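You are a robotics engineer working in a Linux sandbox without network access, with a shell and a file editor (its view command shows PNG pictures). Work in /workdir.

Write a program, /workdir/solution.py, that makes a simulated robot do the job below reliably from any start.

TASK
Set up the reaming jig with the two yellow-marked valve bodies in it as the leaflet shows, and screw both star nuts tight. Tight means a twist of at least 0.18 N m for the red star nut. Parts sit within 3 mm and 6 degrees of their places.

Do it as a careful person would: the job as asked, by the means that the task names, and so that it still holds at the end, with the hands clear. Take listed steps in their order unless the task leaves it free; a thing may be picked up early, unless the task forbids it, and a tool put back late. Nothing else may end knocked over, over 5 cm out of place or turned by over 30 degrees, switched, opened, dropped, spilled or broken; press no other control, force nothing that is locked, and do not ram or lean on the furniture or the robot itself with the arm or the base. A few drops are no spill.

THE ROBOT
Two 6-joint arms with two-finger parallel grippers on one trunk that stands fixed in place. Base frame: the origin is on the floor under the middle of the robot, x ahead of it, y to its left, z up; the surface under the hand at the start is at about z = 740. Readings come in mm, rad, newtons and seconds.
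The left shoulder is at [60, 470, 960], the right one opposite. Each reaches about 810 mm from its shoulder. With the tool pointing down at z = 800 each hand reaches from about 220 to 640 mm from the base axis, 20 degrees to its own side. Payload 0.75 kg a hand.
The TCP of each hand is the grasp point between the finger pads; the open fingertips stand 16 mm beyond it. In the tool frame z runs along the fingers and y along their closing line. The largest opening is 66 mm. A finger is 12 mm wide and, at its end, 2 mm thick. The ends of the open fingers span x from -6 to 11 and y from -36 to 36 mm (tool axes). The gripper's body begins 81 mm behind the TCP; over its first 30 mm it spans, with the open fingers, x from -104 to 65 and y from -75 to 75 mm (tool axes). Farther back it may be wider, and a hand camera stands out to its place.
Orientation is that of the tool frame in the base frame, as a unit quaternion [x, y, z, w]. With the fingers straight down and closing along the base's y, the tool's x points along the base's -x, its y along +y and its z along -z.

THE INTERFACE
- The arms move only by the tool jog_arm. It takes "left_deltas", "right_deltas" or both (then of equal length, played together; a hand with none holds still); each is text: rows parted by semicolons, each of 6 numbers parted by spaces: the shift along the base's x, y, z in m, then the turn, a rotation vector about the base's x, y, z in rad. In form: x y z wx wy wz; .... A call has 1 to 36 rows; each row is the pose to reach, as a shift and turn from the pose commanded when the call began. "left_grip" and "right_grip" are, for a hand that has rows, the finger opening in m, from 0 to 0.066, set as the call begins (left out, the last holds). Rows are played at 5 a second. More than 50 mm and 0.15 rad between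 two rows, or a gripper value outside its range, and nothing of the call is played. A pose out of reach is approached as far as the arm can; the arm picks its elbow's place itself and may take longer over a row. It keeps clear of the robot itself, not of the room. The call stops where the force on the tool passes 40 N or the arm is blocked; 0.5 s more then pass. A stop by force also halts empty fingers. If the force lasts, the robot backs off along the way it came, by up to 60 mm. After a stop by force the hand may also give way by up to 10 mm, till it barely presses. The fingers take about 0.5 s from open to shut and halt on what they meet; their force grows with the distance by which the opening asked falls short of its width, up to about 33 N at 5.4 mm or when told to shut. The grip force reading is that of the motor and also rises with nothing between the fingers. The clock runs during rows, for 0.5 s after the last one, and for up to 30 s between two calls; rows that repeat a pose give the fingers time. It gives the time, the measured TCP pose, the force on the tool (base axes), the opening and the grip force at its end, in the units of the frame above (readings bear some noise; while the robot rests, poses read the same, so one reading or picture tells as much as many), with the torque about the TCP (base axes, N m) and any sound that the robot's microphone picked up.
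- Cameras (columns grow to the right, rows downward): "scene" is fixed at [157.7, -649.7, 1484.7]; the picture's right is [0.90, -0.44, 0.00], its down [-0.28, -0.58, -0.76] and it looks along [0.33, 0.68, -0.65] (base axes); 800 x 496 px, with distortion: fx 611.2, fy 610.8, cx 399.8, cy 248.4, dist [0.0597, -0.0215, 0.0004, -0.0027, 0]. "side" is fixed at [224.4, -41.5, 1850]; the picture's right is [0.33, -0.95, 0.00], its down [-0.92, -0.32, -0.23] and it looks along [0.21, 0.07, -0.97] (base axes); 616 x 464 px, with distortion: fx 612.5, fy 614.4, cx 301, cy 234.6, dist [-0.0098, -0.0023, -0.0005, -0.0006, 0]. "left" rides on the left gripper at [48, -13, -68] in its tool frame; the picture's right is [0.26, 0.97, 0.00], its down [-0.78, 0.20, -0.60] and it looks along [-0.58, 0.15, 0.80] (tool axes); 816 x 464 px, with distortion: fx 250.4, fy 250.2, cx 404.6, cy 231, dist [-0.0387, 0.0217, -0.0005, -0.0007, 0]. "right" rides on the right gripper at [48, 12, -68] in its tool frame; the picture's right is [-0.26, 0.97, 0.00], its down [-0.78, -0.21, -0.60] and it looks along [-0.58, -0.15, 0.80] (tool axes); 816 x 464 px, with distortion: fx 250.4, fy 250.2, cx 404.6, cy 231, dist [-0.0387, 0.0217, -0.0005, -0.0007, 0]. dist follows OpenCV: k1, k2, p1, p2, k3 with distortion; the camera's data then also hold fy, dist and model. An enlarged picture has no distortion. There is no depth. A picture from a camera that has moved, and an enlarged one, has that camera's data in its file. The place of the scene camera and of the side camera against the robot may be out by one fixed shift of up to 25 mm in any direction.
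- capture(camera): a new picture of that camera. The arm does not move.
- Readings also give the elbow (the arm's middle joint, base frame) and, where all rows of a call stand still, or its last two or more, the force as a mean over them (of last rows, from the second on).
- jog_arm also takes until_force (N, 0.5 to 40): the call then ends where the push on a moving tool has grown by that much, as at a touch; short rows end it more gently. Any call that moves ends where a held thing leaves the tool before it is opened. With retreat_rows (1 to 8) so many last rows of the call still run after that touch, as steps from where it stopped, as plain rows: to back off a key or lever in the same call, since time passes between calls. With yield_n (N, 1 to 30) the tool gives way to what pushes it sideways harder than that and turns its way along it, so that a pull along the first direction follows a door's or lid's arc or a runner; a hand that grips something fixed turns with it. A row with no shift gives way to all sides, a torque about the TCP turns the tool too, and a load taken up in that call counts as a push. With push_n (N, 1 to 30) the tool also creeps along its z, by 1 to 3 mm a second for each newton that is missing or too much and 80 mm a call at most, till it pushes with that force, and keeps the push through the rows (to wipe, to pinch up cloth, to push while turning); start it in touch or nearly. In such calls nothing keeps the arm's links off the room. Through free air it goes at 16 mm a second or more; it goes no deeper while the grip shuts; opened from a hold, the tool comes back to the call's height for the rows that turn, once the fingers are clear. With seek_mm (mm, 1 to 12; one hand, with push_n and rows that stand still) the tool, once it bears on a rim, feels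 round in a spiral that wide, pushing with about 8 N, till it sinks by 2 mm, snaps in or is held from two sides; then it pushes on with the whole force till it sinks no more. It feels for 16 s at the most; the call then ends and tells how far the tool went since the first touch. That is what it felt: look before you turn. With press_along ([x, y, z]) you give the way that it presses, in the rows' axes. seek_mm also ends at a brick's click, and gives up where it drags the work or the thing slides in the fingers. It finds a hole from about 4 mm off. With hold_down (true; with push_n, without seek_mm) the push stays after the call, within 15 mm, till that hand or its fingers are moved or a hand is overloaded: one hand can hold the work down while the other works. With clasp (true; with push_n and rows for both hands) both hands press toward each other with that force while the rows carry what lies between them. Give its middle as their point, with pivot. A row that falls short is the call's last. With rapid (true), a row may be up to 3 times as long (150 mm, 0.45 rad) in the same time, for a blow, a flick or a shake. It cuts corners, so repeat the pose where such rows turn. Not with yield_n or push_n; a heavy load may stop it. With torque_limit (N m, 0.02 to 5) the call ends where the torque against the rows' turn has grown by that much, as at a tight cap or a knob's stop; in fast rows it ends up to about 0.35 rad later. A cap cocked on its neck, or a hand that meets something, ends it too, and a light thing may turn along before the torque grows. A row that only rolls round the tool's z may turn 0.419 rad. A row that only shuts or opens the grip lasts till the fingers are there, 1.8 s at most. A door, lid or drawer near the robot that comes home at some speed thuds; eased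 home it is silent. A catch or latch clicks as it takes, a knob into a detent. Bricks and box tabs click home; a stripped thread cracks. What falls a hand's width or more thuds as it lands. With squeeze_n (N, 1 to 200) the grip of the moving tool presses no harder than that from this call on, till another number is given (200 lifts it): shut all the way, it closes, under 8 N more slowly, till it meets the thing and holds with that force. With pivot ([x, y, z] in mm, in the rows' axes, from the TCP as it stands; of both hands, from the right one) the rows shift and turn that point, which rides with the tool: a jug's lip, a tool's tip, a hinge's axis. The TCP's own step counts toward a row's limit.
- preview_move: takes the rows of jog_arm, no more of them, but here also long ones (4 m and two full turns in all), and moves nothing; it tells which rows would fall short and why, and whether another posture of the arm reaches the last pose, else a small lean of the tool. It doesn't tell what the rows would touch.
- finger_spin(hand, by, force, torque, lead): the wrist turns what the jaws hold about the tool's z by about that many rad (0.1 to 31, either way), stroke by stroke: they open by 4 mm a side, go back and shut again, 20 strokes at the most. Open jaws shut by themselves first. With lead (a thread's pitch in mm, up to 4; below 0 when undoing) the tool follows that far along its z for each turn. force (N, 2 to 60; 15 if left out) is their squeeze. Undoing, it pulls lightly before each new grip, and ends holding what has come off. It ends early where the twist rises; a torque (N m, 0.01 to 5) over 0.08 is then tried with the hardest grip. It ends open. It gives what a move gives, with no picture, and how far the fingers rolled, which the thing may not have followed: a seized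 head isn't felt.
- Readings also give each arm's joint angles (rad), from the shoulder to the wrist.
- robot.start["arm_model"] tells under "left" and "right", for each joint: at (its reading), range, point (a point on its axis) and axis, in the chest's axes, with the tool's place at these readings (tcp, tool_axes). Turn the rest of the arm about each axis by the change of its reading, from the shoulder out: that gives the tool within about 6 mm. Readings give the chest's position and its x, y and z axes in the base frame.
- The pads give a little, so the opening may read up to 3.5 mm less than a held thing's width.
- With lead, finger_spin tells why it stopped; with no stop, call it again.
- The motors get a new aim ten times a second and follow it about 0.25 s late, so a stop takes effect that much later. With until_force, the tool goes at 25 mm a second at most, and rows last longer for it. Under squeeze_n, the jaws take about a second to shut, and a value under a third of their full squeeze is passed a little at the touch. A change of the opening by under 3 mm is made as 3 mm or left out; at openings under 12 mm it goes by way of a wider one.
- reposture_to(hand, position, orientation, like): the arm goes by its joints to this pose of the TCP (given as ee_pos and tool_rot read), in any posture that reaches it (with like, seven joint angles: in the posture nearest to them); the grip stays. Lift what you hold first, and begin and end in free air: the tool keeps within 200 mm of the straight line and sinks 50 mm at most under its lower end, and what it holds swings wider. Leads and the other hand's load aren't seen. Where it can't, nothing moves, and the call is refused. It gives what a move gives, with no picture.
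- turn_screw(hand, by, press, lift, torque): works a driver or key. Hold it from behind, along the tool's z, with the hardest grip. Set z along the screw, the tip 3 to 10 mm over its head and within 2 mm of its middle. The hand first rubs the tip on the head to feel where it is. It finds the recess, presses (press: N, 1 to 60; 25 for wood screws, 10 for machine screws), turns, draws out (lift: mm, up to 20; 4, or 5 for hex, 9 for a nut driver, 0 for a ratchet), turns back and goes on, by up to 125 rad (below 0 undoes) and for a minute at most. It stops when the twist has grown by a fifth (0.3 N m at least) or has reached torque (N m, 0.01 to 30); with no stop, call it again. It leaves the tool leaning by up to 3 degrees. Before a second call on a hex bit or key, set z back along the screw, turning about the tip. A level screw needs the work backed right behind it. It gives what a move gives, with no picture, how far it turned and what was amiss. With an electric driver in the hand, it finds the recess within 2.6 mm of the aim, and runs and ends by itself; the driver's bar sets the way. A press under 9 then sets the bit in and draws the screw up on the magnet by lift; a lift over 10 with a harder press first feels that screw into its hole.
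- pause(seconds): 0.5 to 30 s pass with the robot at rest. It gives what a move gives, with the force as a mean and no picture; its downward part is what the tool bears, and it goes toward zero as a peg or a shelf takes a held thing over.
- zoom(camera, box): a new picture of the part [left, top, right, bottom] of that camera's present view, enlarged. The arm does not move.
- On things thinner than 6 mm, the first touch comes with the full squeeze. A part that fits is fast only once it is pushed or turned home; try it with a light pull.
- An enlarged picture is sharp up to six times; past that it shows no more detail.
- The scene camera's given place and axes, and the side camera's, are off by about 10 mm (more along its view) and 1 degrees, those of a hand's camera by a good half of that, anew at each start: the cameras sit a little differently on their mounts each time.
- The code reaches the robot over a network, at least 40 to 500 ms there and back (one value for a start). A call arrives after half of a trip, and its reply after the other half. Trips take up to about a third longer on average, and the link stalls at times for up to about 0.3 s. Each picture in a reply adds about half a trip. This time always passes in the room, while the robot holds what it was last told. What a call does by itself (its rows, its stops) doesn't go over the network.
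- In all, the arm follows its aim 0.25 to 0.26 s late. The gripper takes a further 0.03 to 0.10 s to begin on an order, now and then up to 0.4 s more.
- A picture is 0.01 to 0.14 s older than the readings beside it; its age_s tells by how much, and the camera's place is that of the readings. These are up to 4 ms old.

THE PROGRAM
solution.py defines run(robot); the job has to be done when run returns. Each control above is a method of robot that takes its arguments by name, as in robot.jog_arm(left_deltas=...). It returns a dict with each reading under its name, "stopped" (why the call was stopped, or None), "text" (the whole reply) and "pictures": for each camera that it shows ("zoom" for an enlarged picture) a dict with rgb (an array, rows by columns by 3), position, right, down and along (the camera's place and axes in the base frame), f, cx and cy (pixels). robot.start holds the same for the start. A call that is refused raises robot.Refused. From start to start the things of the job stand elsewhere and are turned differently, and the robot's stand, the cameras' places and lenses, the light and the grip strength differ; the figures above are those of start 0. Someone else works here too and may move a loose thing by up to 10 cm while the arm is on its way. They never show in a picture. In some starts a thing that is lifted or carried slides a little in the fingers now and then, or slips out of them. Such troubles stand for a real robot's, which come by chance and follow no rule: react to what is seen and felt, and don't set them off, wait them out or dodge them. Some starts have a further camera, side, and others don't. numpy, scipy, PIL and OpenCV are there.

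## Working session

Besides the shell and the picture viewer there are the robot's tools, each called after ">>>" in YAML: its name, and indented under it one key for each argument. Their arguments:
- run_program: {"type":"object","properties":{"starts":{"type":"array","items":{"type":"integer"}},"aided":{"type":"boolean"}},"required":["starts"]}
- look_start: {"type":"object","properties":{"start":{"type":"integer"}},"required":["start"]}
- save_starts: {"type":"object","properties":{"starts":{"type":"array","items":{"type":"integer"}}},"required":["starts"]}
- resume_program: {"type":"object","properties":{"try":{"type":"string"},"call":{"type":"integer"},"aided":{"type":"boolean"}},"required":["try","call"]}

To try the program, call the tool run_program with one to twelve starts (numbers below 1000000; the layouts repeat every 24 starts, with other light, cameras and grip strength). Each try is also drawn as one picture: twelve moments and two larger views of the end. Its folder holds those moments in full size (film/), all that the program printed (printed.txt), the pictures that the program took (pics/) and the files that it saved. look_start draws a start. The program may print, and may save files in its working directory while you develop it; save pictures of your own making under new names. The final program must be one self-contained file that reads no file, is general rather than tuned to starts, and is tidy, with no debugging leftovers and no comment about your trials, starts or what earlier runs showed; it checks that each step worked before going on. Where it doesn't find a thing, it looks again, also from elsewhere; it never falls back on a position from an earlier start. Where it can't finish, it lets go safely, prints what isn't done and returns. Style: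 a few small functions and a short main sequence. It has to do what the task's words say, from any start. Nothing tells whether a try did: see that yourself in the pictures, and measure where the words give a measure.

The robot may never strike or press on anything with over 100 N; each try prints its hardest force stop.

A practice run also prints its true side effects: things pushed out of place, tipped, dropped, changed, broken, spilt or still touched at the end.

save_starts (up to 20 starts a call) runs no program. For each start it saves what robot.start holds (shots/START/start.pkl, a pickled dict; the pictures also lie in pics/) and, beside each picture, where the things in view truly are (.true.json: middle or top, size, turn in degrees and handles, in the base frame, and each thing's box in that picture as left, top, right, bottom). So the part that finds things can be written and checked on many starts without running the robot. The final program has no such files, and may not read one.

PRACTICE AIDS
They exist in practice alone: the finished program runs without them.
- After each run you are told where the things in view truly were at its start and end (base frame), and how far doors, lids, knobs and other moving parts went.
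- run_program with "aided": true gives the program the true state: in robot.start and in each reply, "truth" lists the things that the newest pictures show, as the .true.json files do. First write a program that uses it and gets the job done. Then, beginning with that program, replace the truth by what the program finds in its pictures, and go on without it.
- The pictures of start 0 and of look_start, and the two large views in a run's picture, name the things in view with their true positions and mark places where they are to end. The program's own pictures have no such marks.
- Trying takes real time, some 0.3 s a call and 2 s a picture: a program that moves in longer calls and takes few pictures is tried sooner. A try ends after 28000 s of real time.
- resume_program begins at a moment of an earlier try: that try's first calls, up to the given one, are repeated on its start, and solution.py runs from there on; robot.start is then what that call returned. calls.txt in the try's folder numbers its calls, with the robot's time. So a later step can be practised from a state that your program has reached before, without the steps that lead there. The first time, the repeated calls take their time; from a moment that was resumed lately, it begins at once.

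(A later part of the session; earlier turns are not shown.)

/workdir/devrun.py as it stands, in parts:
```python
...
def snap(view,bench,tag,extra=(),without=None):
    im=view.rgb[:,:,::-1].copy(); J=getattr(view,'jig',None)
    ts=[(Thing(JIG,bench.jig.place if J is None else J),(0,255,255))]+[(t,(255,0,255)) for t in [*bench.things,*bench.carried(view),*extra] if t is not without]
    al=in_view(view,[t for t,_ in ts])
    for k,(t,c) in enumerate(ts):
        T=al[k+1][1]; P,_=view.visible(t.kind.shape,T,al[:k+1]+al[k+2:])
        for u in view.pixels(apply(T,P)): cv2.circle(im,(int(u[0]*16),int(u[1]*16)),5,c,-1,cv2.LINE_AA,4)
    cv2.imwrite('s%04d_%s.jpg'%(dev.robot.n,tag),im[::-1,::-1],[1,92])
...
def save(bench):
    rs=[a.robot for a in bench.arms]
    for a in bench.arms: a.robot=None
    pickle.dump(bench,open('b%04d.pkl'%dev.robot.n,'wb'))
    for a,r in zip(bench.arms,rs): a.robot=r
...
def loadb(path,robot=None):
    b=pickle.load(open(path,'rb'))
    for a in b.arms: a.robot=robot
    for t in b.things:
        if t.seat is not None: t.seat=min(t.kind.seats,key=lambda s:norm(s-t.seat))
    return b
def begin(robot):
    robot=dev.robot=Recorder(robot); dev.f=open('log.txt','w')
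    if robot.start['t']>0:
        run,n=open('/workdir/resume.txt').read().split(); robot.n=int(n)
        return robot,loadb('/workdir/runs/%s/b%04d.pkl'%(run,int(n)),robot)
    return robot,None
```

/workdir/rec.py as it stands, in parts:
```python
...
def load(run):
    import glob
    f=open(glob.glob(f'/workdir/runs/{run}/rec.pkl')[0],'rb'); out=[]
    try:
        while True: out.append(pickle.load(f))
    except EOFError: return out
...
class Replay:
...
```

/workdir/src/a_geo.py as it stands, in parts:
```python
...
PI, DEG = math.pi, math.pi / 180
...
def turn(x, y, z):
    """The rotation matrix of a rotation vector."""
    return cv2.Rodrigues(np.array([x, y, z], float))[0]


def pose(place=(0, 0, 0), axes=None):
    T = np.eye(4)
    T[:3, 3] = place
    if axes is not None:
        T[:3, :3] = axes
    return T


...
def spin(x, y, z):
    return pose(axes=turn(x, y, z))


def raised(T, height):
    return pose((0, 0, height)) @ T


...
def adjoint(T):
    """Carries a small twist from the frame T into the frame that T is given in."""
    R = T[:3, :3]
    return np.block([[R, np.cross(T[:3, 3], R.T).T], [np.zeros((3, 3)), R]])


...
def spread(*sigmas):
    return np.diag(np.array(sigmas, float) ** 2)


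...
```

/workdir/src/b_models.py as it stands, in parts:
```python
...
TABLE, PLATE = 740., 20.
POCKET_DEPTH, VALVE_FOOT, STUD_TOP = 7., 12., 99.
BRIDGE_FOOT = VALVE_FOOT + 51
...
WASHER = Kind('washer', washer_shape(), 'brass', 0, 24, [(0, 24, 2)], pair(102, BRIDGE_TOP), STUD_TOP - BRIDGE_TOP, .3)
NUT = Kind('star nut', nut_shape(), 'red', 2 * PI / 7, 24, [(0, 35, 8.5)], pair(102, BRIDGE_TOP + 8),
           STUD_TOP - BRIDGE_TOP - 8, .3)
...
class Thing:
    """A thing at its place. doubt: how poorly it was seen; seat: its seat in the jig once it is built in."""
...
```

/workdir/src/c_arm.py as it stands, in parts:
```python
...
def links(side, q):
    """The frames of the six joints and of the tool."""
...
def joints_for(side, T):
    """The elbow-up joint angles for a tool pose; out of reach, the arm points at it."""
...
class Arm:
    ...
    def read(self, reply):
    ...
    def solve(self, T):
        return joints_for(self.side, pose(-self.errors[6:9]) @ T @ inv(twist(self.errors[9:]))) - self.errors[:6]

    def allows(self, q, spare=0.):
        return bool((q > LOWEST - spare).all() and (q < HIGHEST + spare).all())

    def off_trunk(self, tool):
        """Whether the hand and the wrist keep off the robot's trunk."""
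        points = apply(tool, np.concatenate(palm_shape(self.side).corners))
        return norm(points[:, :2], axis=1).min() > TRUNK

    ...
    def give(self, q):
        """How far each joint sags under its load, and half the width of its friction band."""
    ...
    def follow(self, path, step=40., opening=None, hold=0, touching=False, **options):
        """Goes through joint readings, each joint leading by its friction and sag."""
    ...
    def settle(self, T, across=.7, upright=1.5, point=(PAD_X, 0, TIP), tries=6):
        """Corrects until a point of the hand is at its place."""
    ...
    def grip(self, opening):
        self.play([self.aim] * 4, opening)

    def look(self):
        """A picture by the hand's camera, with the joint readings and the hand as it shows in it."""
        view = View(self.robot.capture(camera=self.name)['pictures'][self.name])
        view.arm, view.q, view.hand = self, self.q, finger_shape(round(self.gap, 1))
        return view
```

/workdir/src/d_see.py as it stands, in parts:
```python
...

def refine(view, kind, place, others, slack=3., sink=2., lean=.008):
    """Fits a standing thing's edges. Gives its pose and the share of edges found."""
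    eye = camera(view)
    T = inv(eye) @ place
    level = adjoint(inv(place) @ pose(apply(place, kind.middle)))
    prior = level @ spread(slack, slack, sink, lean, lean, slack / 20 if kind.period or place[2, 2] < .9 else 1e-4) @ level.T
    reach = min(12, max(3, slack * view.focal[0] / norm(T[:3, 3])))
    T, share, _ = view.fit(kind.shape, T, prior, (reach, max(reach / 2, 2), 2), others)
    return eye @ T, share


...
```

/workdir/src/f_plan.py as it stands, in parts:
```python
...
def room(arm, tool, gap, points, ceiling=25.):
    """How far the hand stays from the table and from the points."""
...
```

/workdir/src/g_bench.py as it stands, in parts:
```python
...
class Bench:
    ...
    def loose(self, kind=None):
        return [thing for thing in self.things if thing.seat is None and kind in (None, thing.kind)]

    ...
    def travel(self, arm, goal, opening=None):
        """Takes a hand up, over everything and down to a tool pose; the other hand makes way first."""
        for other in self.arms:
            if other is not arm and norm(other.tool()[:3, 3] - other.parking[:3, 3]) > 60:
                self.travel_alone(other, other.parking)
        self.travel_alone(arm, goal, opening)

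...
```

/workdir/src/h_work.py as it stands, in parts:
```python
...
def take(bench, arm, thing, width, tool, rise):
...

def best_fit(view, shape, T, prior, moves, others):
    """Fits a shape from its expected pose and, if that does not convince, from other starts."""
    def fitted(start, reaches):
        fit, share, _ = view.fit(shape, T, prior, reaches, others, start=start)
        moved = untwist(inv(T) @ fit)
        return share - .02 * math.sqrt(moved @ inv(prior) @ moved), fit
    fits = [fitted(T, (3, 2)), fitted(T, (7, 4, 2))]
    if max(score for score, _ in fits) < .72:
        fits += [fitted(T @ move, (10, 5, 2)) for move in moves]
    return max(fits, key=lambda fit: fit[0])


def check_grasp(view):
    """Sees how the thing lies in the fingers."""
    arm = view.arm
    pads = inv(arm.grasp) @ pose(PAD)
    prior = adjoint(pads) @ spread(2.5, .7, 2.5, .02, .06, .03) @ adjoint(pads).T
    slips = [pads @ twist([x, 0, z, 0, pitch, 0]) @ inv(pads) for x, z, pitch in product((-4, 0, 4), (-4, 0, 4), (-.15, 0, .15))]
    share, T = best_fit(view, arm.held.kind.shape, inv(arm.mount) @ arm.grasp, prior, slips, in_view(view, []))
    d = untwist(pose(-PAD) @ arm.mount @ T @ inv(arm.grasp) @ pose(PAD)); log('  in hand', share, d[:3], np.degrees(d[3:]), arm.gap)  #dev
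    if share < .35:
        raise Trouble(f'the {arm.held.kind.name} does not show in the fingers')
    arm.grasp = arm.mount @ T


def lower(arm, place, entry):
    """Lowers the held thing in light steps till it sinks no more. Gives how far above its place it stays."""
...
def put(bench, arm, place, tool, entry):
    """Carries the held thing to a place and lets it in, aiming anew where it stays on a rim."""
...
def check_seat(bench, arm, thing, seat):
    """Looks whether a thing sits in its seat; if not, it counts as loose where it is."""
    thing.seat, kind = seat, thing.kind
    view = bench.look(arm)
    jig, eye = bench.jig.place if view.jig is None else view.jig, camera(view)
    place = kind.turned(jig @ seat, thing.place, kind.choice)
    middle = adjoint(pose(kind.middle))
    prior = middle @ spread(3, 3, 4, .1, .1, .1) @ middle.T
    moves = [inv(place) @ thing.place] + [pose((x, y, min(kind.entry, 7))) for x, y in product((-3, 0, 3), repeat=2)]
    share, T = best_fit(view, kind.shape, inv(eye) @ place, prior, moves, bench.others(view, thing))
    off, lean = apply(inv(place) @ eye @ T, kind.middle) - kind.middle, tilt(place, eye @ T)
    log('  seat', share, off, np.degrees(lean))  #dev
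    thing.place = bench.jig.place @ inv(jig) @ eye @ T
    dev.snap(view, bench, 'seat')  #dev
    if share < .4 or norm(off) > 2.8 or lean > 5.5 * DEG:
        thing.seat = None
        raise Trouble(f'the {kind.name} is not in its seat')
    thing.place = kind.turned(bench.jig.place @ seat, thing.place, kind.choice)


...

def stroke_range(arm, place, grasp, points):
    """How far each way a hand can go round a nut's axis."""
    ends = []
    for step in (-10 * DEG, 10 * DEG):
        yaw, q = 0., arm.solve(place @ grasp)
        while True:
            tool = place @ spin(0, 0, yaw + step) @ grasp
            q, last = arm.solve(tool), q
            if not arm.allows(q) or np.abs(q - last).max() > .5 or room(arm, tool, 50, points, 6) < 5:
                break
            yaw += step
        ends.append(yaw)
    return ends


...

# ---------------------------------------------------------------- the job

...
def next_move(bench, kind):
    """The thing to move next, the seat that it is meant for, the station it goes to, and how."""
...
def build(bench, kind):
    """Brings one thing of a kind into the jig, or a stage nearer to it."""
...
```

>>> run_program:
  starts: [0,7]

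```text
start 0: the program ran to its end; ended at 671 s after 465 calls; force stops 0; side effects: none; picture: runs/015_start0/film.png
truly, at the start (base frame, mm): black vee block middle [440.0, 266.0, 753.0], turned -36.0 degrees; black vee block middle [339.0, 455.0, 753.0], turned -50.0 degrees; black vee block middle [586.0, 361.0, 753.0], turned -173.0 degrees; black vee block middle [396.0, 320.0, 753.0], turned -159.0 degrees; black vee block middle [584.0, 189.0, 753.0], turned -132.0 degrees; black vee block middle [559.0, 239.0, 753.0], turned -32.0 degrees; blue bridge plate middle [321.0, 114.0, 746.0], turned 66.0 degrees; yellow-marked valve body middle [676.0, -318.0, 765.0], turned -8.0 degrees; guide pillar middle [510.0, 345.0, 789.0], turned -90.0 degrees; knurled guide bush middle [519.0, -195.0, 751.0], turned 137.0 degrees; thick brass washer middle [404.0, -147.0, 744.0], turned 130.0 degrees; yellow-marked valve body middle [589.0, -61.0, 765.0], turned -95.0 degrees; guide pillar middle [510.0, 295.0, 789.0], turned -90.0 degrees; knurled guide bush middle [349.0, -209.0, 751.0], turned 164.0 degrees; thick brass washer middle [326.0, -117.0, 744.0], turned 162.0 degrees; red star nut middle [409.0, -257.0, 750.0], turned 25.0 degrees
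truly, at the end (base frame, mm): black vee block middle [470.0, 27.0, 766.0], turned -180.0 degrees; black vee block middle [470.0, -27.0, 766.0], turned 0.0 degrees; black vee block middle [470.0, 127.0, 766.0], turned 0.0 degrees; black vee block middle [470.0, 73.0, 766.0], turned 0.0 degrees; black vee block middle [443.0, 100.0, 766.0], turned -90.0 degrees; black vee block middle [443.0, 0.0, 766.0], turned -90.0 degrees; blue bridge plate middle [470.0, 50.0, 830.0], turned 90.0 degrees; yellow-marked valve body middle [458.0, 1.0, 798.0], turned -90.0 degrees; guide pillar middle [470.0, -82.0, 792.0], turned -76.0 degrees; knurled guide bush middle [470.0, 1.0, 836.0], turned 152.0 degrees; thick brass washer middle [470.0, -52.0, 840.0], turned 147.0 degrees; yellow-marked valve body middle [458.0, 100.0, 798.0], turned -90.0 degrees; guide pillar middle [470.0, 182.0, 791.0], turned -149.0 degrees; knurled guide bush middle [470.0, 100.0, 836.0], turned -164.0 degrees; thick brass washer middle [470.0, 152.0, 840.0], turned 169.0 degrees; red star nut middle [409.0, -257.0, 750.0], turned 25.0 degrees

start 7: the program ran to its end; ended at 905 s after 575 calls; force stops 0; side effects: none; picture: runs/015_start7/film.png
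truly, at the start (base frame, mm): black vee block middle [338.0, 211.0, 753.0], turned -23.0 degrees; black vee block middle [624.0, 265.0, 753.0], turned -160.0 degrees; black vee block middle [382.0, 127.0, 753.0], turned -14.0 degrees; black vee block middle [620.0, -239.0, 753.0], turned 9.0 degrees; black vee block middle [526.0, 213.0, 753.0], turned -65.0 degrees; black vee block middle [574.0, 60.0, 753.0], turned -87.0 degrees; blue bridge plate middle [370.0, -150.0, 746.0], turned -89.0 degrees; yellow-marked valve body middle [724.0, -294.0, 765.0], turned 6.0 degrees; guide pillar middle [464.0, 105.0, 789.0], turned -104.0 degrees; knurled guide bush middle [700.0, -421.0, 751.0], turned -63.0 degrees; thick brass washer middle [649.0, -329.0, 744.0], turned -133.0 degrees; yellow-marked valve body middle [431.0, -502.0, 765.0], turned 58.0 degrees; guide pillar middle [452.0, 57.0, 789.0], turned -104.0 degrees; knurled guide bush middle [310.0, -155.0, 751.0], turned -151.0 degrees; thick brass washer middle [381.0, -419.0, 744.0], turned 75.0 degrees; red star nut middle [378.0, -338.0, 750.0], turned -166.0 degrees
truly, at the end (base frame, mm): black vee block middle [494.0, -199.0, 766.0], turned -90.0 degrees; black vee block middle [521.0, -172.0, 766.0], turned -180.0 degrees; black vee block middle [494.0, -99.0, 766.0], turned -90.0 degrees; black vee block middle [521.0, -126.0, 766.0], turned 0.0 degrees; black vee block middle [520.0, -73.0, 766.0], turned 0.0 degrees; black vee block middle [521.0, -227.0, 766.0], turned -180.0 degrees; blue bridge plate middle [520.0, -149.0, 830.0], turned -90.0 degrees; yellow-marked valve body middle [509.0, -199.0, 798.0], turned -90.0 degrees; guide pillar middle [520.0, -282.0, 791.0], turned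 -78.0 degrees; knurled guide bush middle [521.0, -199.0, 836.0], turned -45.0 degrees; thick brass washer middle [521.0, -252.0, 840.0], turned -98.0 degrees; yellow-marked valve body middle [509.0, -99.0, 798.0], turned -90.0 degrees; guide pillar middle [520.0, -18.0, 792.0], turned -151.0 degrees; knurled guide bush middle [521.0, -99.0, 836.0], turned -103.0 degrees; thick brass washer middle [520.0, -47.0, 840.0], turned -34.0 degrees; red star nut middle [378.0, -338.0, 750.0], turned -166.0 degrees
```

```bash
cd /workdir; cp -r src src_015; python lg.py 015; ls runs/015_start0/*.pkl | tail -3; ls runs/015_start7/*.pkl | tail -2
```

```text
== 015_start0

32/42s vee [77 10] l30 c2.4 t23: H.76(-0.2,0.4,p-0.0) L13[1.0 -0.5 0.4] S.75 [0.4 -0.2 0.3] 3.18
57/84s vee [-77 10] l30 c1.6 t16: H.72(-0.0,0.3,p0.1) L6[-0.7 -1.0 1.8] S.83 [0.2 -0.1 -1.8] 2.69
77/121s vee [50 -17] l14 c0.9 t16: H.86(0.1,3.3,p-1.5) L7[-1.3 1.6 -6.4] H.90(0.0,0.0,p-0.0) L6[0.2 0.7 1.6] S.87 [-0.5 -0.0 -1.9] 2.68
106/158s vee [23 10] l30 c1.7 t16: H.81(-0.0,-0.5,p0.7) L6[0.2 0.6 1.3] S.81 [-0.8 0.3 -1.4] 2.19
126/191s vee [-23 10] l30 c0.5 t8: H.83(-0.9,0.2,p-0.1) L10[-0.5 -0.1 1.3] S.78 [0.6 0.5 -1.9] 2.18
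150/224s vee [-50 -17] l30 c3.7 t8: H.79(-0.6,1.5,p0.4) L10[0.3 0.8 3.3] S.68 [-0.8 -0.6 -1.4] 3.05
174/263s pill [132 10] l12 c3.3 t45: H.78(0.3,-1.4,p-0.3) L13[-1.3 0.7 -0.3] S.77 [-0.5 -0.1 -0.1] 0.72
200/306s pill [-132 10] l12 c0.1 t8: H.84(-0.0,-0.0,p-1.4) L8[-0.7 0.5 0.3] S.92 [0.2 -1.0 -0.6] 0.37
221/336s body [-50 10] r27 c3.8 t37: H.59(-0.9,1.9,p1.3) L7[-0.5 -1.0 0.3] S.77 [1.1 -0.6 1.5] 0.34
242/368s body [50 10] r27 c3.3 t37: H.83(-1.8,2.3,p4.4) L9[-3.1 -1.7 -2.4] S.94 [-0.3 0.3 1.5] 0.40
266/411s plat [0 10] l40 c0.4 t16: !277 stopped in row 5 (left hand): the held thing left the tool;  !277 lost <328.1 109.0 891.1 y67.8 t0.9>
280/435s plat [0 10] l40 c0.4 t16: H.79(-0.6,-0.4,p-0.1) L17[-1.2 1.1 0.2] S.82 [0.9 -0.9 1.3] 4.79
313/470s bush relay r30 c0.0 t8: H.59(-1.1,-1.4,p-1.3) L3[-2.3 -0.3 1.9]
333/505s bush [50 10] r30 c0.6 t16: H.61(0.2,-1.3,p-0.5) L10[-2.2 -2.5 -3.7] S.80 [2.3 0.8 -1.3] 0.81
360/536s bush relay r30 c0.0 t0: H.70(0.5,-0.5,p-1.0) L3[-0.8 0.2 1.4]
377/559s bush [-50 10] l30 c0.0 t8: H.62(0.9,-3.1,p0.5) L9[-0.8 -0.3 0.2] S.72 [1.0 -0.8 -1.6] 2.10
406/598s <335 [-102 10] l24 c1.5 t23: H.87(-0.4,-0.7,p1.7) L17[-1.3 0.9 -0.2] S.82 [-0.4 -0.2 1.2] 0.77
438/636s <418 [102 10] r24 c0.2 t8: H.83(-0.4,-0.4,p2.8) L11[-0.5 -0.4 0.4] S.95 [0.1 0.2 0.9] 3.73
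== 015_start7

32/48s vee relay l30 c0.9 t16: H.85(-0.4,-0.0,p0.2) L4[0.8 -0.2 0.4]
47/91s vee [23 10] r30 c1.4 t8: !52 the vee block does not show
57/115s vee [23 10] r30 c1.5 t8: H.91(-0.4,0.0,p-0.3) L13[-0.6 -0.2 -3.6] S.89 [0.8 0.5 -1.3] 2.35
84/156s vee relay l14 c0.0 t0: H.78(-0.3,-0.3,p-0.3) L4[-1.4 1.7 0.1]
101/184s vee [50 -17] r30 c1.3 t16: H.78(0.4,4.4,p0.3) L6[-1.7 -0.3 1.2] S.76 [0.6 -0.5 -1.0] 3.17
123/219s vee relay l14 c7.0 t45: H.86(0.2,0.4,p-0.1) L4[-0.5 0.8 0.9]
142/254s vee [77 10] r30 c4.4 t8: H.88(-0.6,-0.2,p-0.3) L6[-0.0 1.3 0.1] S.84 [-0.5 -0.6 -1.1] 1.83
164/288s vee relay l14 c0.1 t8: H.80(-0.1,-0.7,p-0.7) L5[-0.3 0.2 0.4]
182/320s vee [-77 10] r30 c1.2 t23: H.79(-0.8,-0.9,p-0.8) L8[-0.1 -0.7 0.4] S.82 [0.5 0.4 -0.9] 1.26
207/359s vee relay l14 c0.0 t0: H.83(1.2,-0.6,p0.0) L4[0.3 -0.6 0.3]
226/391s vee [-50 -17] r30 c1.3 t16: H.73(-1.0,0.7,p1.2) L7[-1.7 -0.2 1.0] S.80 [-0.5 0.4 -1.0] 3.47
247/424s vee relay r14 c5.5 t16: H.79(-0.8,-0.4,p0.9) L4[0.7 0.9 1.1]
263/450s vee [-23 10] r30 c1.5 t16: H.81(0.0,-0.4,p-0.6) L7[-0.5 -1.2 1.1] S.84 [0.2 0.3 -1.0] 1.48
283/477s pill [-132 10] l12 c1.8 t30: H.86(0.7,-1.8,p-0.0) L9[0.2 0.6 0.6] S.92 [-0.0 -0.5 0.1] 0.28
307/517s pill [132 10] r12 c2.9 t45: H.86(0.6,-0.3,p0.8) L12[-0.4 -1.0 0.1] S.87 [0.9 0.2 -0.1] 0.46
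334/564s body [-50 10] r27 c0.6 t16: H.86(-0.2,0.4,p-0.6) L11[-0.5 -1.1 -0.2] S.86 [-0.8 0.5 1.0] 0.07
359/605s body [50 10] r27 c2.8 t37: H.85(0.2,0.3,p1.1) L18[-0.7 -0.5 -0.4] S.88 [-0.4 0.5 1.7] 0.32
394/656s plat [0 10] r40 c0.2 t8: H.81(0.1,-0.2,p-0.3) L16[-0.6 -0.0 -0.5] S.87 [-0.6 0.1 1.3] 2.79
424/697s bush [-50 10] r30 c0.3 t8: H.58(0.6,-2.2,p0.2) L13[-2.1 -2.0 -1.0] S.69 [2.2 -0.4 -1.4] 0.48
452/735s bush [50 10] r30 c1.4 t23: H.52(-0.5,-0.4,p-0.3) L13[-2.9 -1.2 -0.7] S.58 [1.8 0.4 0.3] 1.07
479/773s <404 [-102 10] r24 c0.9 t23: !491 stopped in row 1 (right hand): the held thing left the tool; !491 lost <407.1 -428.0 764.9 y-0.8 t0.8>
494/795s <417 [-102 10] r24 c0.9 t23: H.99(0.3,-0.9,p-0.9) L4[-3.5 -2.6 -57.9] H.00(0.0,-0.1,p-0.4) L4[-3.2 -2.5 -37.3] H.00(0.0,0.0,p0.1) L7[-3.2 -2.0 -34.7] H.00(-0.0,0.0,p-0.1) L8[-1.1 -0.6 -27.0] H.00(0.1,-0.2,p-0.3) L8[-0.8 -0.0 1.2] S.99 [-0.2 -0.5 -1.9] 0.51
545/862s <668 [102 10] r24 c0.6 t16: H.84(-1.4,0.7,p1.9) L13[-1.5 -0.6 0.1] S.88 [0.4 -0.2 0.7] 1.17
runs/015_start0/b0438.pkl
runs/015_start0/b0465.pkl
runs/015_start0/rec.pkl
runs/015_start7/b0575.pkl
runs/015_start7/rec.pkl
```

View /workdir/runs/015_start0/film.png

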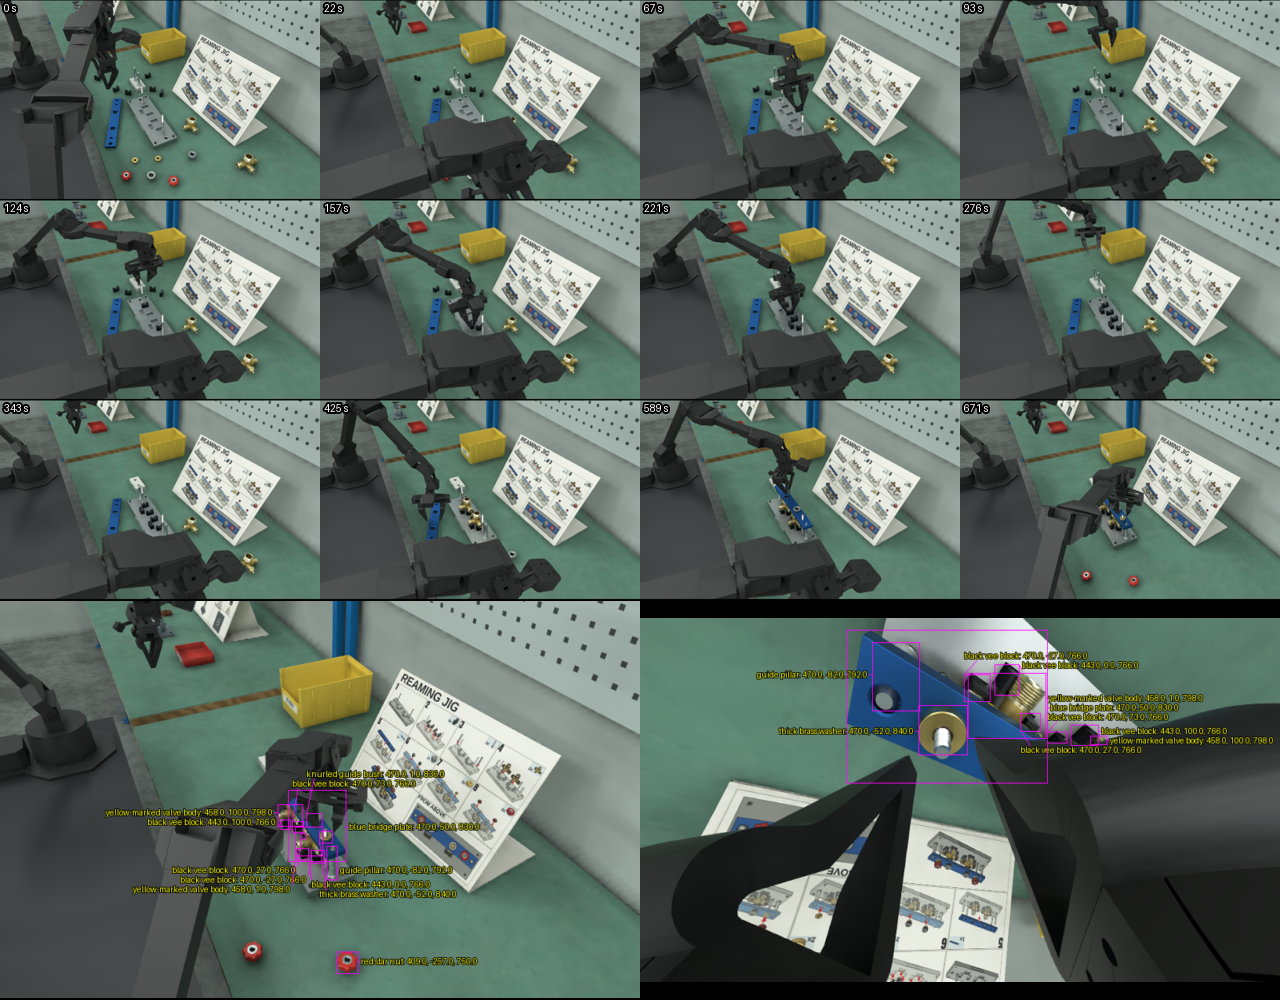

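```bash
cd /workdir; python - <<'E'
p='src/b_models.py'; s=open(p).read()
s=s.replace("7., 12., 99.","7., 13., 99.")
open(p,'w').write(s)
p='src/h_work.py'; s=open(p).read()
a=s.index("def stroke_range"); b=s.index("# ---------------------------------------------------------------- the job")
s=s[:a]+'''PITCH, STEP = 1.25, 10 * DEG


def stroke_range(arm, place, grasp, points):
    """The longest stretch of yaws over which a hand can go round a nut's axis, from its clockwise end."""
    tools = [place @ spin(0, 0, k * STEP) @ grasp for k in range(36)]
    qs = [arm.solve(tool) for tool in tools]
    fine = [arm.allows(q, -.08) and np.abs(q - last).max() < .45 and arm.off_trunk(tool) and room(arm, tool, 48, points, 8) > 6
            for tool, q, last in zip(tools, qs, np.roll(qs, 1, 0))]
    length, first = max(((fine * 2 + [False]).index(False, k) - k, k) for k in range(36))
    return first * STEP, (first + min(length - 1, 27)) * STEP


def swing(arm, place, grasp, start, end, sink=0., **options):
    steps = np.linspace(0, 1, math.ceil(abs(end - start) / .12) + 1)
    arm.follow([arm.solve(raised(place, -sink * t) @ spin(0, 0, start + t * (end - start)) @ grasp) for t in steps], touching=True, **options)


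def screw_on(bench, arm, seat, place, tool):
    points, top = bench.points(), raised(place, NUT.entry - 4)
    low, high = stroke_range(arm, top, inv(arm.grasp), points)
    log('range', low, high)
    put(bench, arm, top @ spin(0, 0, high), top @ spin(0, 0, high) @ inv(arm.grasp), 8)


'''+s[b:]
open(p,'w').write(s)
E
cat > solution.py <<'E'
import sys; sys.path[:0]=['/workdir','/workdir/src']
from devrun import *
def nuts():
    return [(t['centre'],t['yaw'],t['tilt']) for t in dev.robot.truth or [] if 'nut' in t['name']]
def rd(arm):
    r=arm.reply; n=arm.name
    return np.array(r[n+'_wrist_force']),'T',np.array(r[n+'_wrist_torque'])*10,arm.gap,r['stopped'],[l for l in r['text'].split('\n') if 'sound' in l.lower() or 'hear' in l.lower()]
def run(robot):
    robot,bench=begin(robot)
    try:
        kind=NUT
        for t in bench.loose(NUT): log(t.place)
        for t in sorted(bench.loose(NUT),key=lambda t:t.place[0,3])[:1]: bench.things.remove(t)
        thing, seat, target, (cost, arm, width, take_at, put_at) = next_move(bench, kind)
        log('MOVE', kind.name, thing.place, 'relay' if seat is None else seat[:2, 3], target.place, arm.name, width, cost, take_at, put_at)
        if seat is None:
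            build(bench,NUT); thing, seat, target, (cost, arm, width, take_at, put_at) = next_move(bench, kind)
            log('MOVE', kind.name, thing.place, 'relay' if seat is None else seat[:2, 3], target.place, arm.name, width, cost, take_at, put_at)
        take(bench, arm, thing, width, take_at, 22)
        place=bench.jig.place@seat; points=bench.points()
        low,high=stroke_range(arm,place,inv(arm.grasp),points); log('range',low,high)
        P=place@spin(0,0,high)
        bench.travel(arm,raised(P@inv(arm.grasp),NUT.entry+14))
        view=bench.look(arm); check_grasp(view); dev.snap(view,bench,'above'); log(nuts())
        seen=view.jig@inv(bench.jig.place)@place
        h=lower(arm,seen@spin(0,0,high),NUT.entry); log('h',h,*rd(arm))
        view=bench.look(arm); check_grasp(view); dev.snap(view,bench,'on'); log(nuts())
        grasp=inv(arm.grasp); bench.x=(seen,grasp,low,high,h,arm.name); save(bench)
        for k in range(4):
            try: swing(arm,raised(seen,h-1.5),grasp,high,low,PITCH*(high-low)/2/PI,torque_limit=.3)
            except Trouble as e: log('stop',e)
            log('turned',inv(seen)@arm.tool()@inv(grasp),*rd(arm))
            h=(inv(seen)@arm.tool()@inv(grasp))[2,3]+1
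            arm.held=None; arm.grip(46)
            view=bench.look(arm); dev.snap(view,bench,'open',[Thing(NUT,arm.tool()@inv(grasp))]); log(nuts())
            swing(arm,raised(seen,h),grasp,low,high)
            arm.settle(raised(seen,h)@spin(0,0,high)@grasp,1.,1.)
            arm.grip(0); log('gripped',inv(seen)@arm.tool()@inv(grasp),*rd(arm))
        save(bench)
    except Exception: log(traceback.format_exc()[-400:])
E
echo "015_start0 465" > resume.txt; tail -2 runs/015_start0/calls.txt | cut -c1-100
```

```text
464 671.0 s jog_arm
465 671.2 s capture
```

>>> resume_program:
  try: "015_start0"
  call: 465
  aided: true

```text
start 0: the program ran to its end; ended at 691 s after 11 calls; force stops 0; side effects: none; picture: runs/016_start0/film.png
truly, at the start (base frame, mm): black vee block middle [440.0, 266.0, 753.0], turned -36.0 degrees; black vee block middle [339.0, 455.0, 753.0], turned -50.0 degrees; black vee block middle [586.0, 361.0, 753.0], turned -173.0 degrees; black vee block middle [396.0, 320.0, 753.0], turned -159.0 degrees; black vee block middle [584.0, 189.0, 753.0], turned -132.0 degrees; black vee block middle [559.0, 239.0, 753.0], turned -32.0 degrees; blue bridge plate middle [321.0, 114.0, 746.0], turned 66.0 degrees; yellow-marked valve body middle [676.0, -318.0, 765.0], turned -8.0 degrees; guide pillar middle [510.0, 345.0, 789.0], turned -90.0 degrees; knurled guide bush middle [519.0, -195.0, 751.0], turned 137.0 degrees; thick brass washer middle [404.0, -147.0, 744.0], turned 130.0 degrees; yellow-marked valve body middle [589.0, -61.0, 765.0], turned -95.0 degrees; guide pillar middle [510.0, 295.0, 789.0], turned -90.0 degrees; knurled guide bush middle [349.0, -209.0, 751.0], turned 164.0 degrees;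 thick brass washer middle [326.0, -117.0, 744.0], turned 162.0 degrees; red star nut middle [409.0, -257.0, 750.0], turned 25.0 degrees
truly, at the end (base frame, mm): black vee block middle [470.0, 27.0, 766.0], turned -180.0 degrees; black vee block middle [470.0, -27.0, 766.0], turned 0.0 degrees; black vee block middle [470.0, 127.0, 766.0], turned 0.0 degrees; black vee block middle [470.0, 73.0, 766.0], turned 0.0 degrees; black vee block middle [443.0, 100.0, 766.0], turned -90.0 degrees; black vee block middle [443.0, 0.0, 766.0], turned -90.0 degrees; blue bridge plate middle [470.0, 50.0, 830.0], turned 90.0 degrees; yellow-marked valve body middle [458.0, 1.0, 798.0], turned -90.0 degrees; guide pillar middle [470.0, -82.0, 792.0], turned -76.0 degrees; knurled guide bush middle [470.0, 1.0, 836.0], turned 152.0 degrees; thick brass washer middle [470.0, -52.0, 840.0], turned 147.0 degrees; yellow-marked valve body middle [458.0, 100.0, 798.0], turned -90.0 degrees; guide pillar middle [470.0, 182.0, 791.0], turned -149.0 degrees; knurled guide bush middle [470.0, 100.0, 836.0], turned -164.0 degrees; thick brass washer middle [470.0, 152.0, 840.0], turned 169.0 degrees; red star nut middle [409.0, -257.0, 750.0], turned 25.0 degrees
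```

```bash
cd /workdir; cat runs/016_start0/log.txt | cut -c1-220
```

```text
 465     0 <424.9 -249.6 739.8 y12.4 t0.1>
 465     0 <287.4 -164.3 739.1 y2.9 t0.0>
 465     0 direct [inf, 0.4]
 465     0 MOVE star nut <424.9 -249.6 739.8 y12.4 t0.1> relay <300.0 0.0 740.0 y0.0 t0.0> right 35 0.03 <427.9 -248.0 764.3 y-152.6 t0.1> <301.7 2.9 764.5 y-120.0 t0.0>
 468   676    cal 0.82 [-0.1 -1.0 -0.5] [-0.1 -0.1 0.1] 1.11
 471   679    cal 0.89 [0.8 -1.4 -0.8] [-0.2 -0.2 0.1] 2.64
 471   679   new star nut <287.3 -162.9 738.3 y4.2 t0.1> 379.49 []
 471   679 direct [2.6, 0.4]
 471   679 MOVE star nut <287.3 -162.9 738.3 y4.2 t0.1> [-102.0 10.0] <476.2 160.5 844.0 y-88.8 t0.0> left 35 2.65 <286.5 -153.5 761.4 y-85.8 t30.1> <473.9 151.3 867.2 y76.2 t30.0>
 476   691   locate <287.3 -162.9 738.3 y4.2 t0.1> <286.9 -164.2 736.3 y29.5 t0.1> 0.55
 476   691 kdir/src/h_work.py", line 264, in build
    take(bench, arm, thing, width, take_at, 22)
    ~~~~^^^^^^^^^^^^^^^^^^^^^^^^^^^^^^^^^^^^^^^
  File "/workdir/src/h_work.py", line 35, in take
    locate(bench, arm, thing)
    ~~~~~~^^^^^^^^^^^^^^^^^^^
  File "/workdir/src/h_work.py", line 25, in locate
    raise Trouble(f'the {thing.kind.name} lies otherwise')
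a_geo.Trouble: the star nut lies otherwise
```

```bash
cd /workdir; python - <<'E'
p='src/b_models.py'; s=open(p).read()
s=s.replace("'red', 2 * PI / 7, 24,","'red', 0, 24,")
open(p,'w').write(s)
p='src/d_see.py'; s=open(p).read()
s=s.replace('''def refine(view''','''def fit_thing(view, kind, T, prior, reaches, others, start=None):
    """Fits a thing's edges, a star nut's with its lobes in several positions. Gives the share found and the pose."""
    fits = []
    for R in [spin(0, 0, k * PI / 14) for k in range(4 if kind is NUT else 1)]:
        turned = adjoint(R.T) @ prior @ adjoint(R.T).T + spread(0, 0, 0, 0, 0, .1 * (kind is NUT))
        fit, share, _ = view.fit(kind.shape, T @ R, turned, reaches, others, start=None if start is None else start @ R)
        fits.append((share, kind.turned(fit, T)))
    return max(fits, key=lambda fit: fit[0])


def refine(view''')
s=s.replace("T, share, _ = view.fit(kind.shape, T, prior, (reach, max(reach / 2, 2), 2), others)","share, T = fit_thing(view, kind, T, prior, (reach, max(reach / 2, 2), 2), others)")
open(p,'w').write(s)
p='src/h_work.py'; s=open(p).read()
s=s.replace("def best_fit(view, shape,","def best_fit(view, kind,").replace("Fits a shape from its","Fits a thing from its")
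s=s.replace("fit, share, _ = view.fit(shape, T, prior, reaches, others, start=start)","share, fit = fit_thing(view, kind, T, prior, reaches, others, start)")
s=s.replace("best_fit(view, arm.held.kind.shape,","best_fit(view, arm.held.kind,").replace("best_fit(view, kind.shape,","best_fit(view, kind,")
open(p,'w').write(s)
s=open('solution.py').read()
s=s.replace("        for t in sorted(bench.loose(NUT),key=lambda t:t.place[0,3])[:1]: bench.things.remove(t)\n","        bench.things=[t for t in bench.things if t.kind is not NUT or t.place[0,3]>350]; NUT.seats=NUT.seats[1:]\n")
open('solution.py','w').write(s)
E
```

```text
(no output)
```

>>> resume_program:
  try: "015_start0"
  call: 465
  aided: true

```text
start 0: the program ran to its end; ended at 779 s after 64 calls; force stops 0; side effects: rj knob0 is still touched; picture: runs/017_start0/film.png
truly, at the start (base frame, mm): black vee block middle [440.0, 266.0, 753.0], turned -36.0 degrees; black vee block middle [339.0, 455.0, 753.0], turned -50.0 degrees; black vee block middle [586.0, 361.0, 753.0], turned -173.0 degrees; black vee block middle [396.0, 320.0, 753.0], turned -159.0 degrees; black vee block middle [584.0, 189.0, 753.0], turned -132.0 degrees; black vee block middle [559.0, 239.0, 753.0], turned -32.0 degrees; blue bridge plate middle [321.0, 114.0, 746.0], turned 66.0 degrees; yellow-marked valve body middle [676.0, -318.0, 765.0], turned -8.0 degrees; guide pillar middle [510.0, 345.0, 789.0], turned -90.0 degrees; knurled guide bush middle [519.0, -195.0, 751.0], turned 137.0 degrees; thick brass washer middle [404.0, -147.0, 744.0], turned 130.0 degrees; yellow-marked valve body middle [589.0, -61.0, 765.0], turned -95.0 degrees; guide pillar middle [510.0, 295.0, 789.0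], turned -90.0 degrees; knurled guide bush middle [349.0, -209.0, 751.0], turned 164.0 degrees; thick brass washer middle [326.0, -117.0, 744.0], turned 162.0 degrees; red star nut middle [409.0, -257.0, 750.0], turned 25.0 degrees
truly, at the end (base frame, mm): black vee block middle [470.0, 27.0, 766.0], turned -180.0 degrees; black vee block middle [470.0, -27.0, 766.0], turned 0.0 degrees; black vee block middle [470.0, 127.0, 766.0], turned 0.0 degrees; black vee block middle [470.0, 73.0, 766.0], turned 0.0 degrees; black vee block middle [443.0, 100.0, 766.0], turned -90.0 degrees; black vee block middle [443.0, 0.0, 766.0], turned -90.0 degrees; blue bridge plate middle [470.0, 50.0, 830.0], turned 90.0 degrees; yellow-marked valve body middle [458.0, 1.0, 798.0], turned -90.0 degrees; guide pillar middle [470.0, -82.0, 792.0], turned -76.0 degrees; knurled guide bush middle [470.0, 1.0, 836.0], turned 152.0 degrees; thick brass washer middle [470.0, -52.0, 840.0], turned 147.0 degrees; yellow-marked valve body middle [458.0, 100.0, 798.0], turned -90.0 degrees; guide pillar middle [470.0, 182.0, 791.0], turned -149.0 degrees; knurled guide bush middle [470.0, 100.0, 836.0], turned -164.0 degrees; thick brass washer middle [470.0, 152.0, 840.0], turned 169.0 degrees; red star nut middle [470.0, -52.0, 859.0], turned -124.0 degrees
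```

```bash
cd /workdir; grep -v -e ' cal ' -e settle runs/017_start0/log.txt | cut -c1-260
```

```text
 465     0 <424.9 -249.6 739.8 y12.4 t0.1>
 465     0 <287.4 -164.3 739.1 y2.9 t0.0>
 465     0 direct [0.4]
 465     0 MOVE star nut <424.9 -249.6 739.8 y12.4 t0.1> [102.0 10.0] <480.5 -43.4 844.0 y-88.8 t0.0> right 35 0.40 <425.4 -248.1 765.3 y-107.6 t7.9> <480.5 -41.9 869.5 y-88.8 t8.0>
 469   677   locate <424.9 -249.6 739.8 y12.4 t0.1> <425.1 -248.7 738.7 y12.4 t0.1> 0.97
 476   685   gripped 31.40 35 [-0.6 -4.2 -0.2]
 477   686 range 0.17 2.62
 480   691   in hand 0.92 [-1.1 -0.2 -0.7] [0.3 0.4 -0.0] 31.40
 480   691 [([473.0, -51.0, 879.0], 74.0, 0)]
 498   709   lower [-2.2 -2.3 -24.8] [-6.9 0.7 -18.1] [-2.0 -2.9 -16.3] [-2.8 -1.7 -16.9] [0.0 -0.2 -22.3] [-3.6 0.9 -21.8] [-1.5 -1.3 -21.0] [-1.6 -3.2 -19.1] [-1.3 -1.1 -21.8] [-3.0 -1.8 -19.6] [1.7 -0.5 -19.4] [0.1 0.2 -19.0] [0.7 0.6 -12.4] [0.4 -0.6 -6.6]
 498   709 h 6.05 [-16.8 -16.5 6.7] T [1.7 -1.2 -0.9] 31.40 None []
 499   709   in hand 0.93 [0.2 0.0 0.6] [0.5 0.1 -0.1] 31.40
 499   709 [([470.0, -52.0, 861.0], 74.0, 0)]
 500   714 turned <0.2 0.7 5.0 y10.9 t0.6> [-13.5 -12.9 5.5] T [1.0 -0.6 0.9] 31.40 None []
 502   717 [([470.0, -52.0, 860.0], -65.0, 0)]
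 507   727 gripped <0.2 -0.4 6.2 y149.9 t0.1> [7.9 6.7 0.9] T [-2.5 2.7 0.2] 32.20 None []
 508   732 turned <-0.2 0.1 5.3 y10.9 t0.7> [-11.9 -12.6 8.3] T [0.1 0.2 1.3] 32.20 None []
 510   735 [([470.0, -52.0, 860.0], 154.0, 0)]
 515   745 gripped <0.6 0.2 6.2 y149.9 t0.2> [1.6 0.9 -0.1] T [2.6 -0.8 -0.6] 32.30 None []
 516   750 turned <-0.2 -0.6 5.1 y10.8 t0.9> [-7.1 -7.9 13.9] T [-1.8 3.1 0.2] 32.30 None []
 518   752 [([470.0, -52.0, 859.0], 16.0, 0)]
 522   762 gripped <-0.2 -0.4 7.0 y150.2 t0.2> [4.5 4.7 0.2] T [0.4 0.8 -0.1] 31.40 None []
 523   767 turned <-0.3 0.6 5.9 y11.0 t0.6> [-12.8 -13.5 8.5] T [1.8 -0.4 0.9] 31.40 None []
 525   770 [([470.0, -52.0, 859.0], -123.0, 0)]
 529   779 gripped <-0.2 -0.3 6.8 y149.9 t0.1> [3.5 3.2 0.1] T [0.5 1.2 0.2] 32.40 None []
```

```bash
cd /workdir; cat > t9.py <<'E'
from devrun import *
from rec import *
np.set_printoptions(precision=1,suppress=True,linewidth=200,formatter={'float':lambda x:'%5.1f'%x})
def tracks(run,b=None):
    """per jog call: arm, aim before, aim after, q before, q after"""
    L=load(run); R=Replay(run); arms={h:Arm(R,h) for h in SIDES}; out=[]
    cmd={h:None for h in SIDES}
    if b:
        for a in b.arms: cmd[a.name]=links(a.side,a.aim)[-1]
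    for i,(name,k,r) in enumerate(L):
        if name=='reposture_to':
            cmd[k['hand']]=pose(k['position'],Rotation.from_quat(k['orientation']).as_matrix()); arms[k['hand']].read(r)
        if name=='jog_arm':
            h='left' if 'left_deltas' in k else 'right'; a=arms[h]; q0=a.q; a.read(r)
            rows=np.array([list(map(float,x.split())) for x in k[h+'_deltas'].split(';')])
            T0=cmd[h]; Ts=[pose(T0[:3,3]+1000*w[:3],turn(*w[3:])@T0[:3,:3]) for w in rows]
            cmd[h]=links(a.side,a.q)[-1] if r['stopped'] else Ts[-1]
            out.append(dict(i=i,arm=a,a0=joints_for(a.side,T0),aims=[joints_for(a.side,T) for T in Ts],q0=q0,q=a.q,r=r,k=k))
    return out
if __name__=='__main__':
    b=loadb('runs/015_start0/b0465.pkl'); print([(a.slack*1000,a.bias*1000) for a in b.arms])
    for d in tracks('017_start0',b):
        if 11<d['i']<34:
            a=d['arm']; sag,st=a.give(d['q']); print(d['i']+465,len(d['aims']),'daim',(d['aims'][-1]-d['a0'])*1000,'dq',(d['q']-d['q0'])*1000,'lead',(d['aims'][-1]+sag-d['q'])*1000)
    print(d['q'],st*1000)
E
python t9.py
```

```text
[(array([  2.9,   4.1,   0.1,   7.4,  -1.2,   5.8]), array([ -4.8,   0.8,   4.8,   3.2,  -4.0,  -4.8])), (array([  3.2,   3.6,   2.7,  -1.3,   1.1,   2.9]), array([  2.9, -13.3,  18.9,   0.7,  -8.9,   4.3]))]Traceback (most recent call last):
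  File "/workdir/t9.py", line 22, in <module>
    for d in tracks('017_start0',b):
             ~~~~~~^^^^^^^^^^^^^^^^
  File "/workdir/t9.py", line 6, in tracks
    L=load(run); R=Replay(run); arms={h:Arm(R,h) for h in SIDES}; out=[]
                                        ~~~^^^^^
  File "/workdir/src/c_arm.py", line 58, in __init__
    self.mount = inv(links(self.side, self.q)[-1]) @ View(robot.start['pictures'][name]).told
                                                          ~~~~~~~~~~~~~~~~~~~~~~~^^^^^^
KeyError: 'left'
```

```bash
cd /workdir; sed -i "s/arms={h:Arm(R,h) for h in SIDES}; out=\[\]/arms={a.name:a for a in b.arms} if b else {h:Arm(R,h) for h in SIDES}; out=[]/" t9.py; python t9.py
```

```text
[(array([  2.9,   4.1,   0.1,   7.4,  -1.2,   5.8]), array([ -4.8,   0.8,   4.8,   3.2,  -4.0,  -4.8])), (array([  3.2,   3.6,   2.7,  -1.3,   1.1,   2.9]), array([  2.9, -13.3,  18.9,   0.7,  -8.9,   4.3]))]
477 3 daim [-13.6 -84.9  18.1  -0.0  57.2   0.0] dq [-14.6 -56.5   6.5   7.2  53.9 -21.0] lead [  0.1 -31.2  20.3   9.7   4.8   5.3]
478 13 daim [262.9 571.9 -1543.0 -33.9 1038.8 -457.8] dq [256.4 613.5 -1656.8 -28.7 1100.4 -455.0] lead [  6.6 -64.3 135.7   3.7 -57.4   2.6]
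479 1 daim [ -0.0 -61.8 152.7   0.1 -118.3 -14.6] dq [  0.2 -73.3 228.6  -1.2 -150.8 -16.0] lead [  6.4 -53.0  59.9   5.0 -25.0   3.9]
481 2 daim [-15.2  -3.4  39.3   7.1 -36.1  -0.0] dq [-10.7  -7.1  36.9   3.7 -35.7  -2.0] lead [  1.9 -49.3  62.3   8.4 -25.3   5.9]
482 1 daim [ 13.0  -5.5   5.5   2.7  -5.5  -0.0] dq [  8.5 -13.7  33.1   4.4 -22.3   2.0] lead [  6.4 -41.1  34.8   6.6  -8.5   3.9]
483 1 daim [-10.2  -5.2  11.9   0.0   0.0   0.0] dq [ -3.8  -2.6   3.1   3.9  -0.0  -3.0] lead [ -0.0 -43.8  43.5   2.7  -8.5   6.9]
484 1 daim [ 10.2  -3.8   3.4  -5.8  10.4   0.0] dq [  3.2  -1.0 -16.7  -4.6  30.0   1.0] lead [  6.9 -46.7  63.7   1.6 -28.2   5.9]
485 1 daim [ -9.5  -3.1   1.6   0.0 -11.0  -0.0] dq [ -5.5  -0.5   2.9  -0.4 -10.6   0.0] lead [  2.9 -49.2  62.3   2.0 -28.6   5.9]
486 1 daim [ 10.4  -2.9   5.4   6.9  -5.7  -0.0] dq [  5.1 -12.4  26.9   0.1 -21.0  -1.0] lead [  8.2 -39.8  40.8   8.8 -13.1   6.9]
487 2 daim [ -0.0  47.6 -30.0  -0.0  11.0  -0.0] dq [  0.7  23.0 -38.3   4.1  20.3  -2.0] lead [  7.4 -15.1  49.0   4.7 -22.4   8.9]
488 2 daim [ -8.3 -51.1  33.4   0.0 -14.6   2.0] dq [ -2.0 -25.1  39.7  -0.7 -19.2   0.0] lead [  1.1 -41.3  42.7   5.4 -17.7  10.9]
489 2 daim [ -0.0  48.2 -29.1   0.0  11.3   1.9] dq [ -1.2   9.3 -10.7   0.0  -1.5   7.0] lead [  2.3  -2.3  24.3   5.4  -4.9   5.8]
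490 2 daim [  8.4 -44.8  30.0  -0.0   4.1  -9.8] dq [  4.2  -0.5   1.3  -0.2  17.8  -5.0] lead [  6.6 -46.7  53.0   5.6 -18.8   1.0]
491 1 daim [ -8.9  -0.0   3.0   0.0 -12.3  -0.0] dq [ -2.8  -7.2  15.2   0.0 -13.8  -6.0] lead [  0.4 -39.6  40.9   5.6 -17.3   7.0]
492 3 daim [ -0.0  43.7   0.0  -0.0  -5.3   7.8] dq [ -0.7  -0.6  23.3   2.6 -19.9   4.0] lead [  1.2   4.7  17.5   3.0  -2.8  10.9]
493 1 daim [  8.0  -4.4  34.2  -6.5 -26.0   0.0] dq [  2.0  -2.3  23.9  -2.1 -28.1   0.0] lead [  7.2   2.6  27.8  -1.5  -0.5  10.9]
494 1 daim [ -0.0   6.8 -10.3  -0.0 -22.3 -14.0] dq [  0.7   0.0   0.2  -2.0  -1.8   0.0] lead [  6.5   9.3  17.3   0.5 -21.0  -3.1]
495 1 daim [  2.6   3.5 -14.1   0.0  17.4  -0.0] dq [ -0.2  16.0 -30.6   0.4  23.6  -2.0] lead [  9.3  -3.1  33.8   0.1 -27.3  -1.1]
496 2 daim [-10.3 -54.9  49.2  -0.0 -19.1  -1.0] dq [  0.9 -22.9  44.1  -1.2 -32.4  -2.0] lead [ -1.9 -35.2  38.9   1.3 -13.9  -0.1]
497 2 daim [ -0.8  58.4 -51.9  -0.0  19.0   0.0] dq [ -0.9  12.1 -22.8   1.5  15.5  -1.0] lead [ -1.8  11.1   9.7  -0.2 -10.4   0.9]
498 1 daim [ 11.0  -1.7   5.6   0.0 -11.5  11.6] dq [  0.6  17.4 -33.5  -1.2  25.4   8.0] lead [  8.6  -7.9  48.8   1.1 -47.3   4.5]
[  0.8   1.0   0.6   0.1   1.6  -1.3] [  6.0  20.9   9.7   1.7   5.5   5.9]
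```

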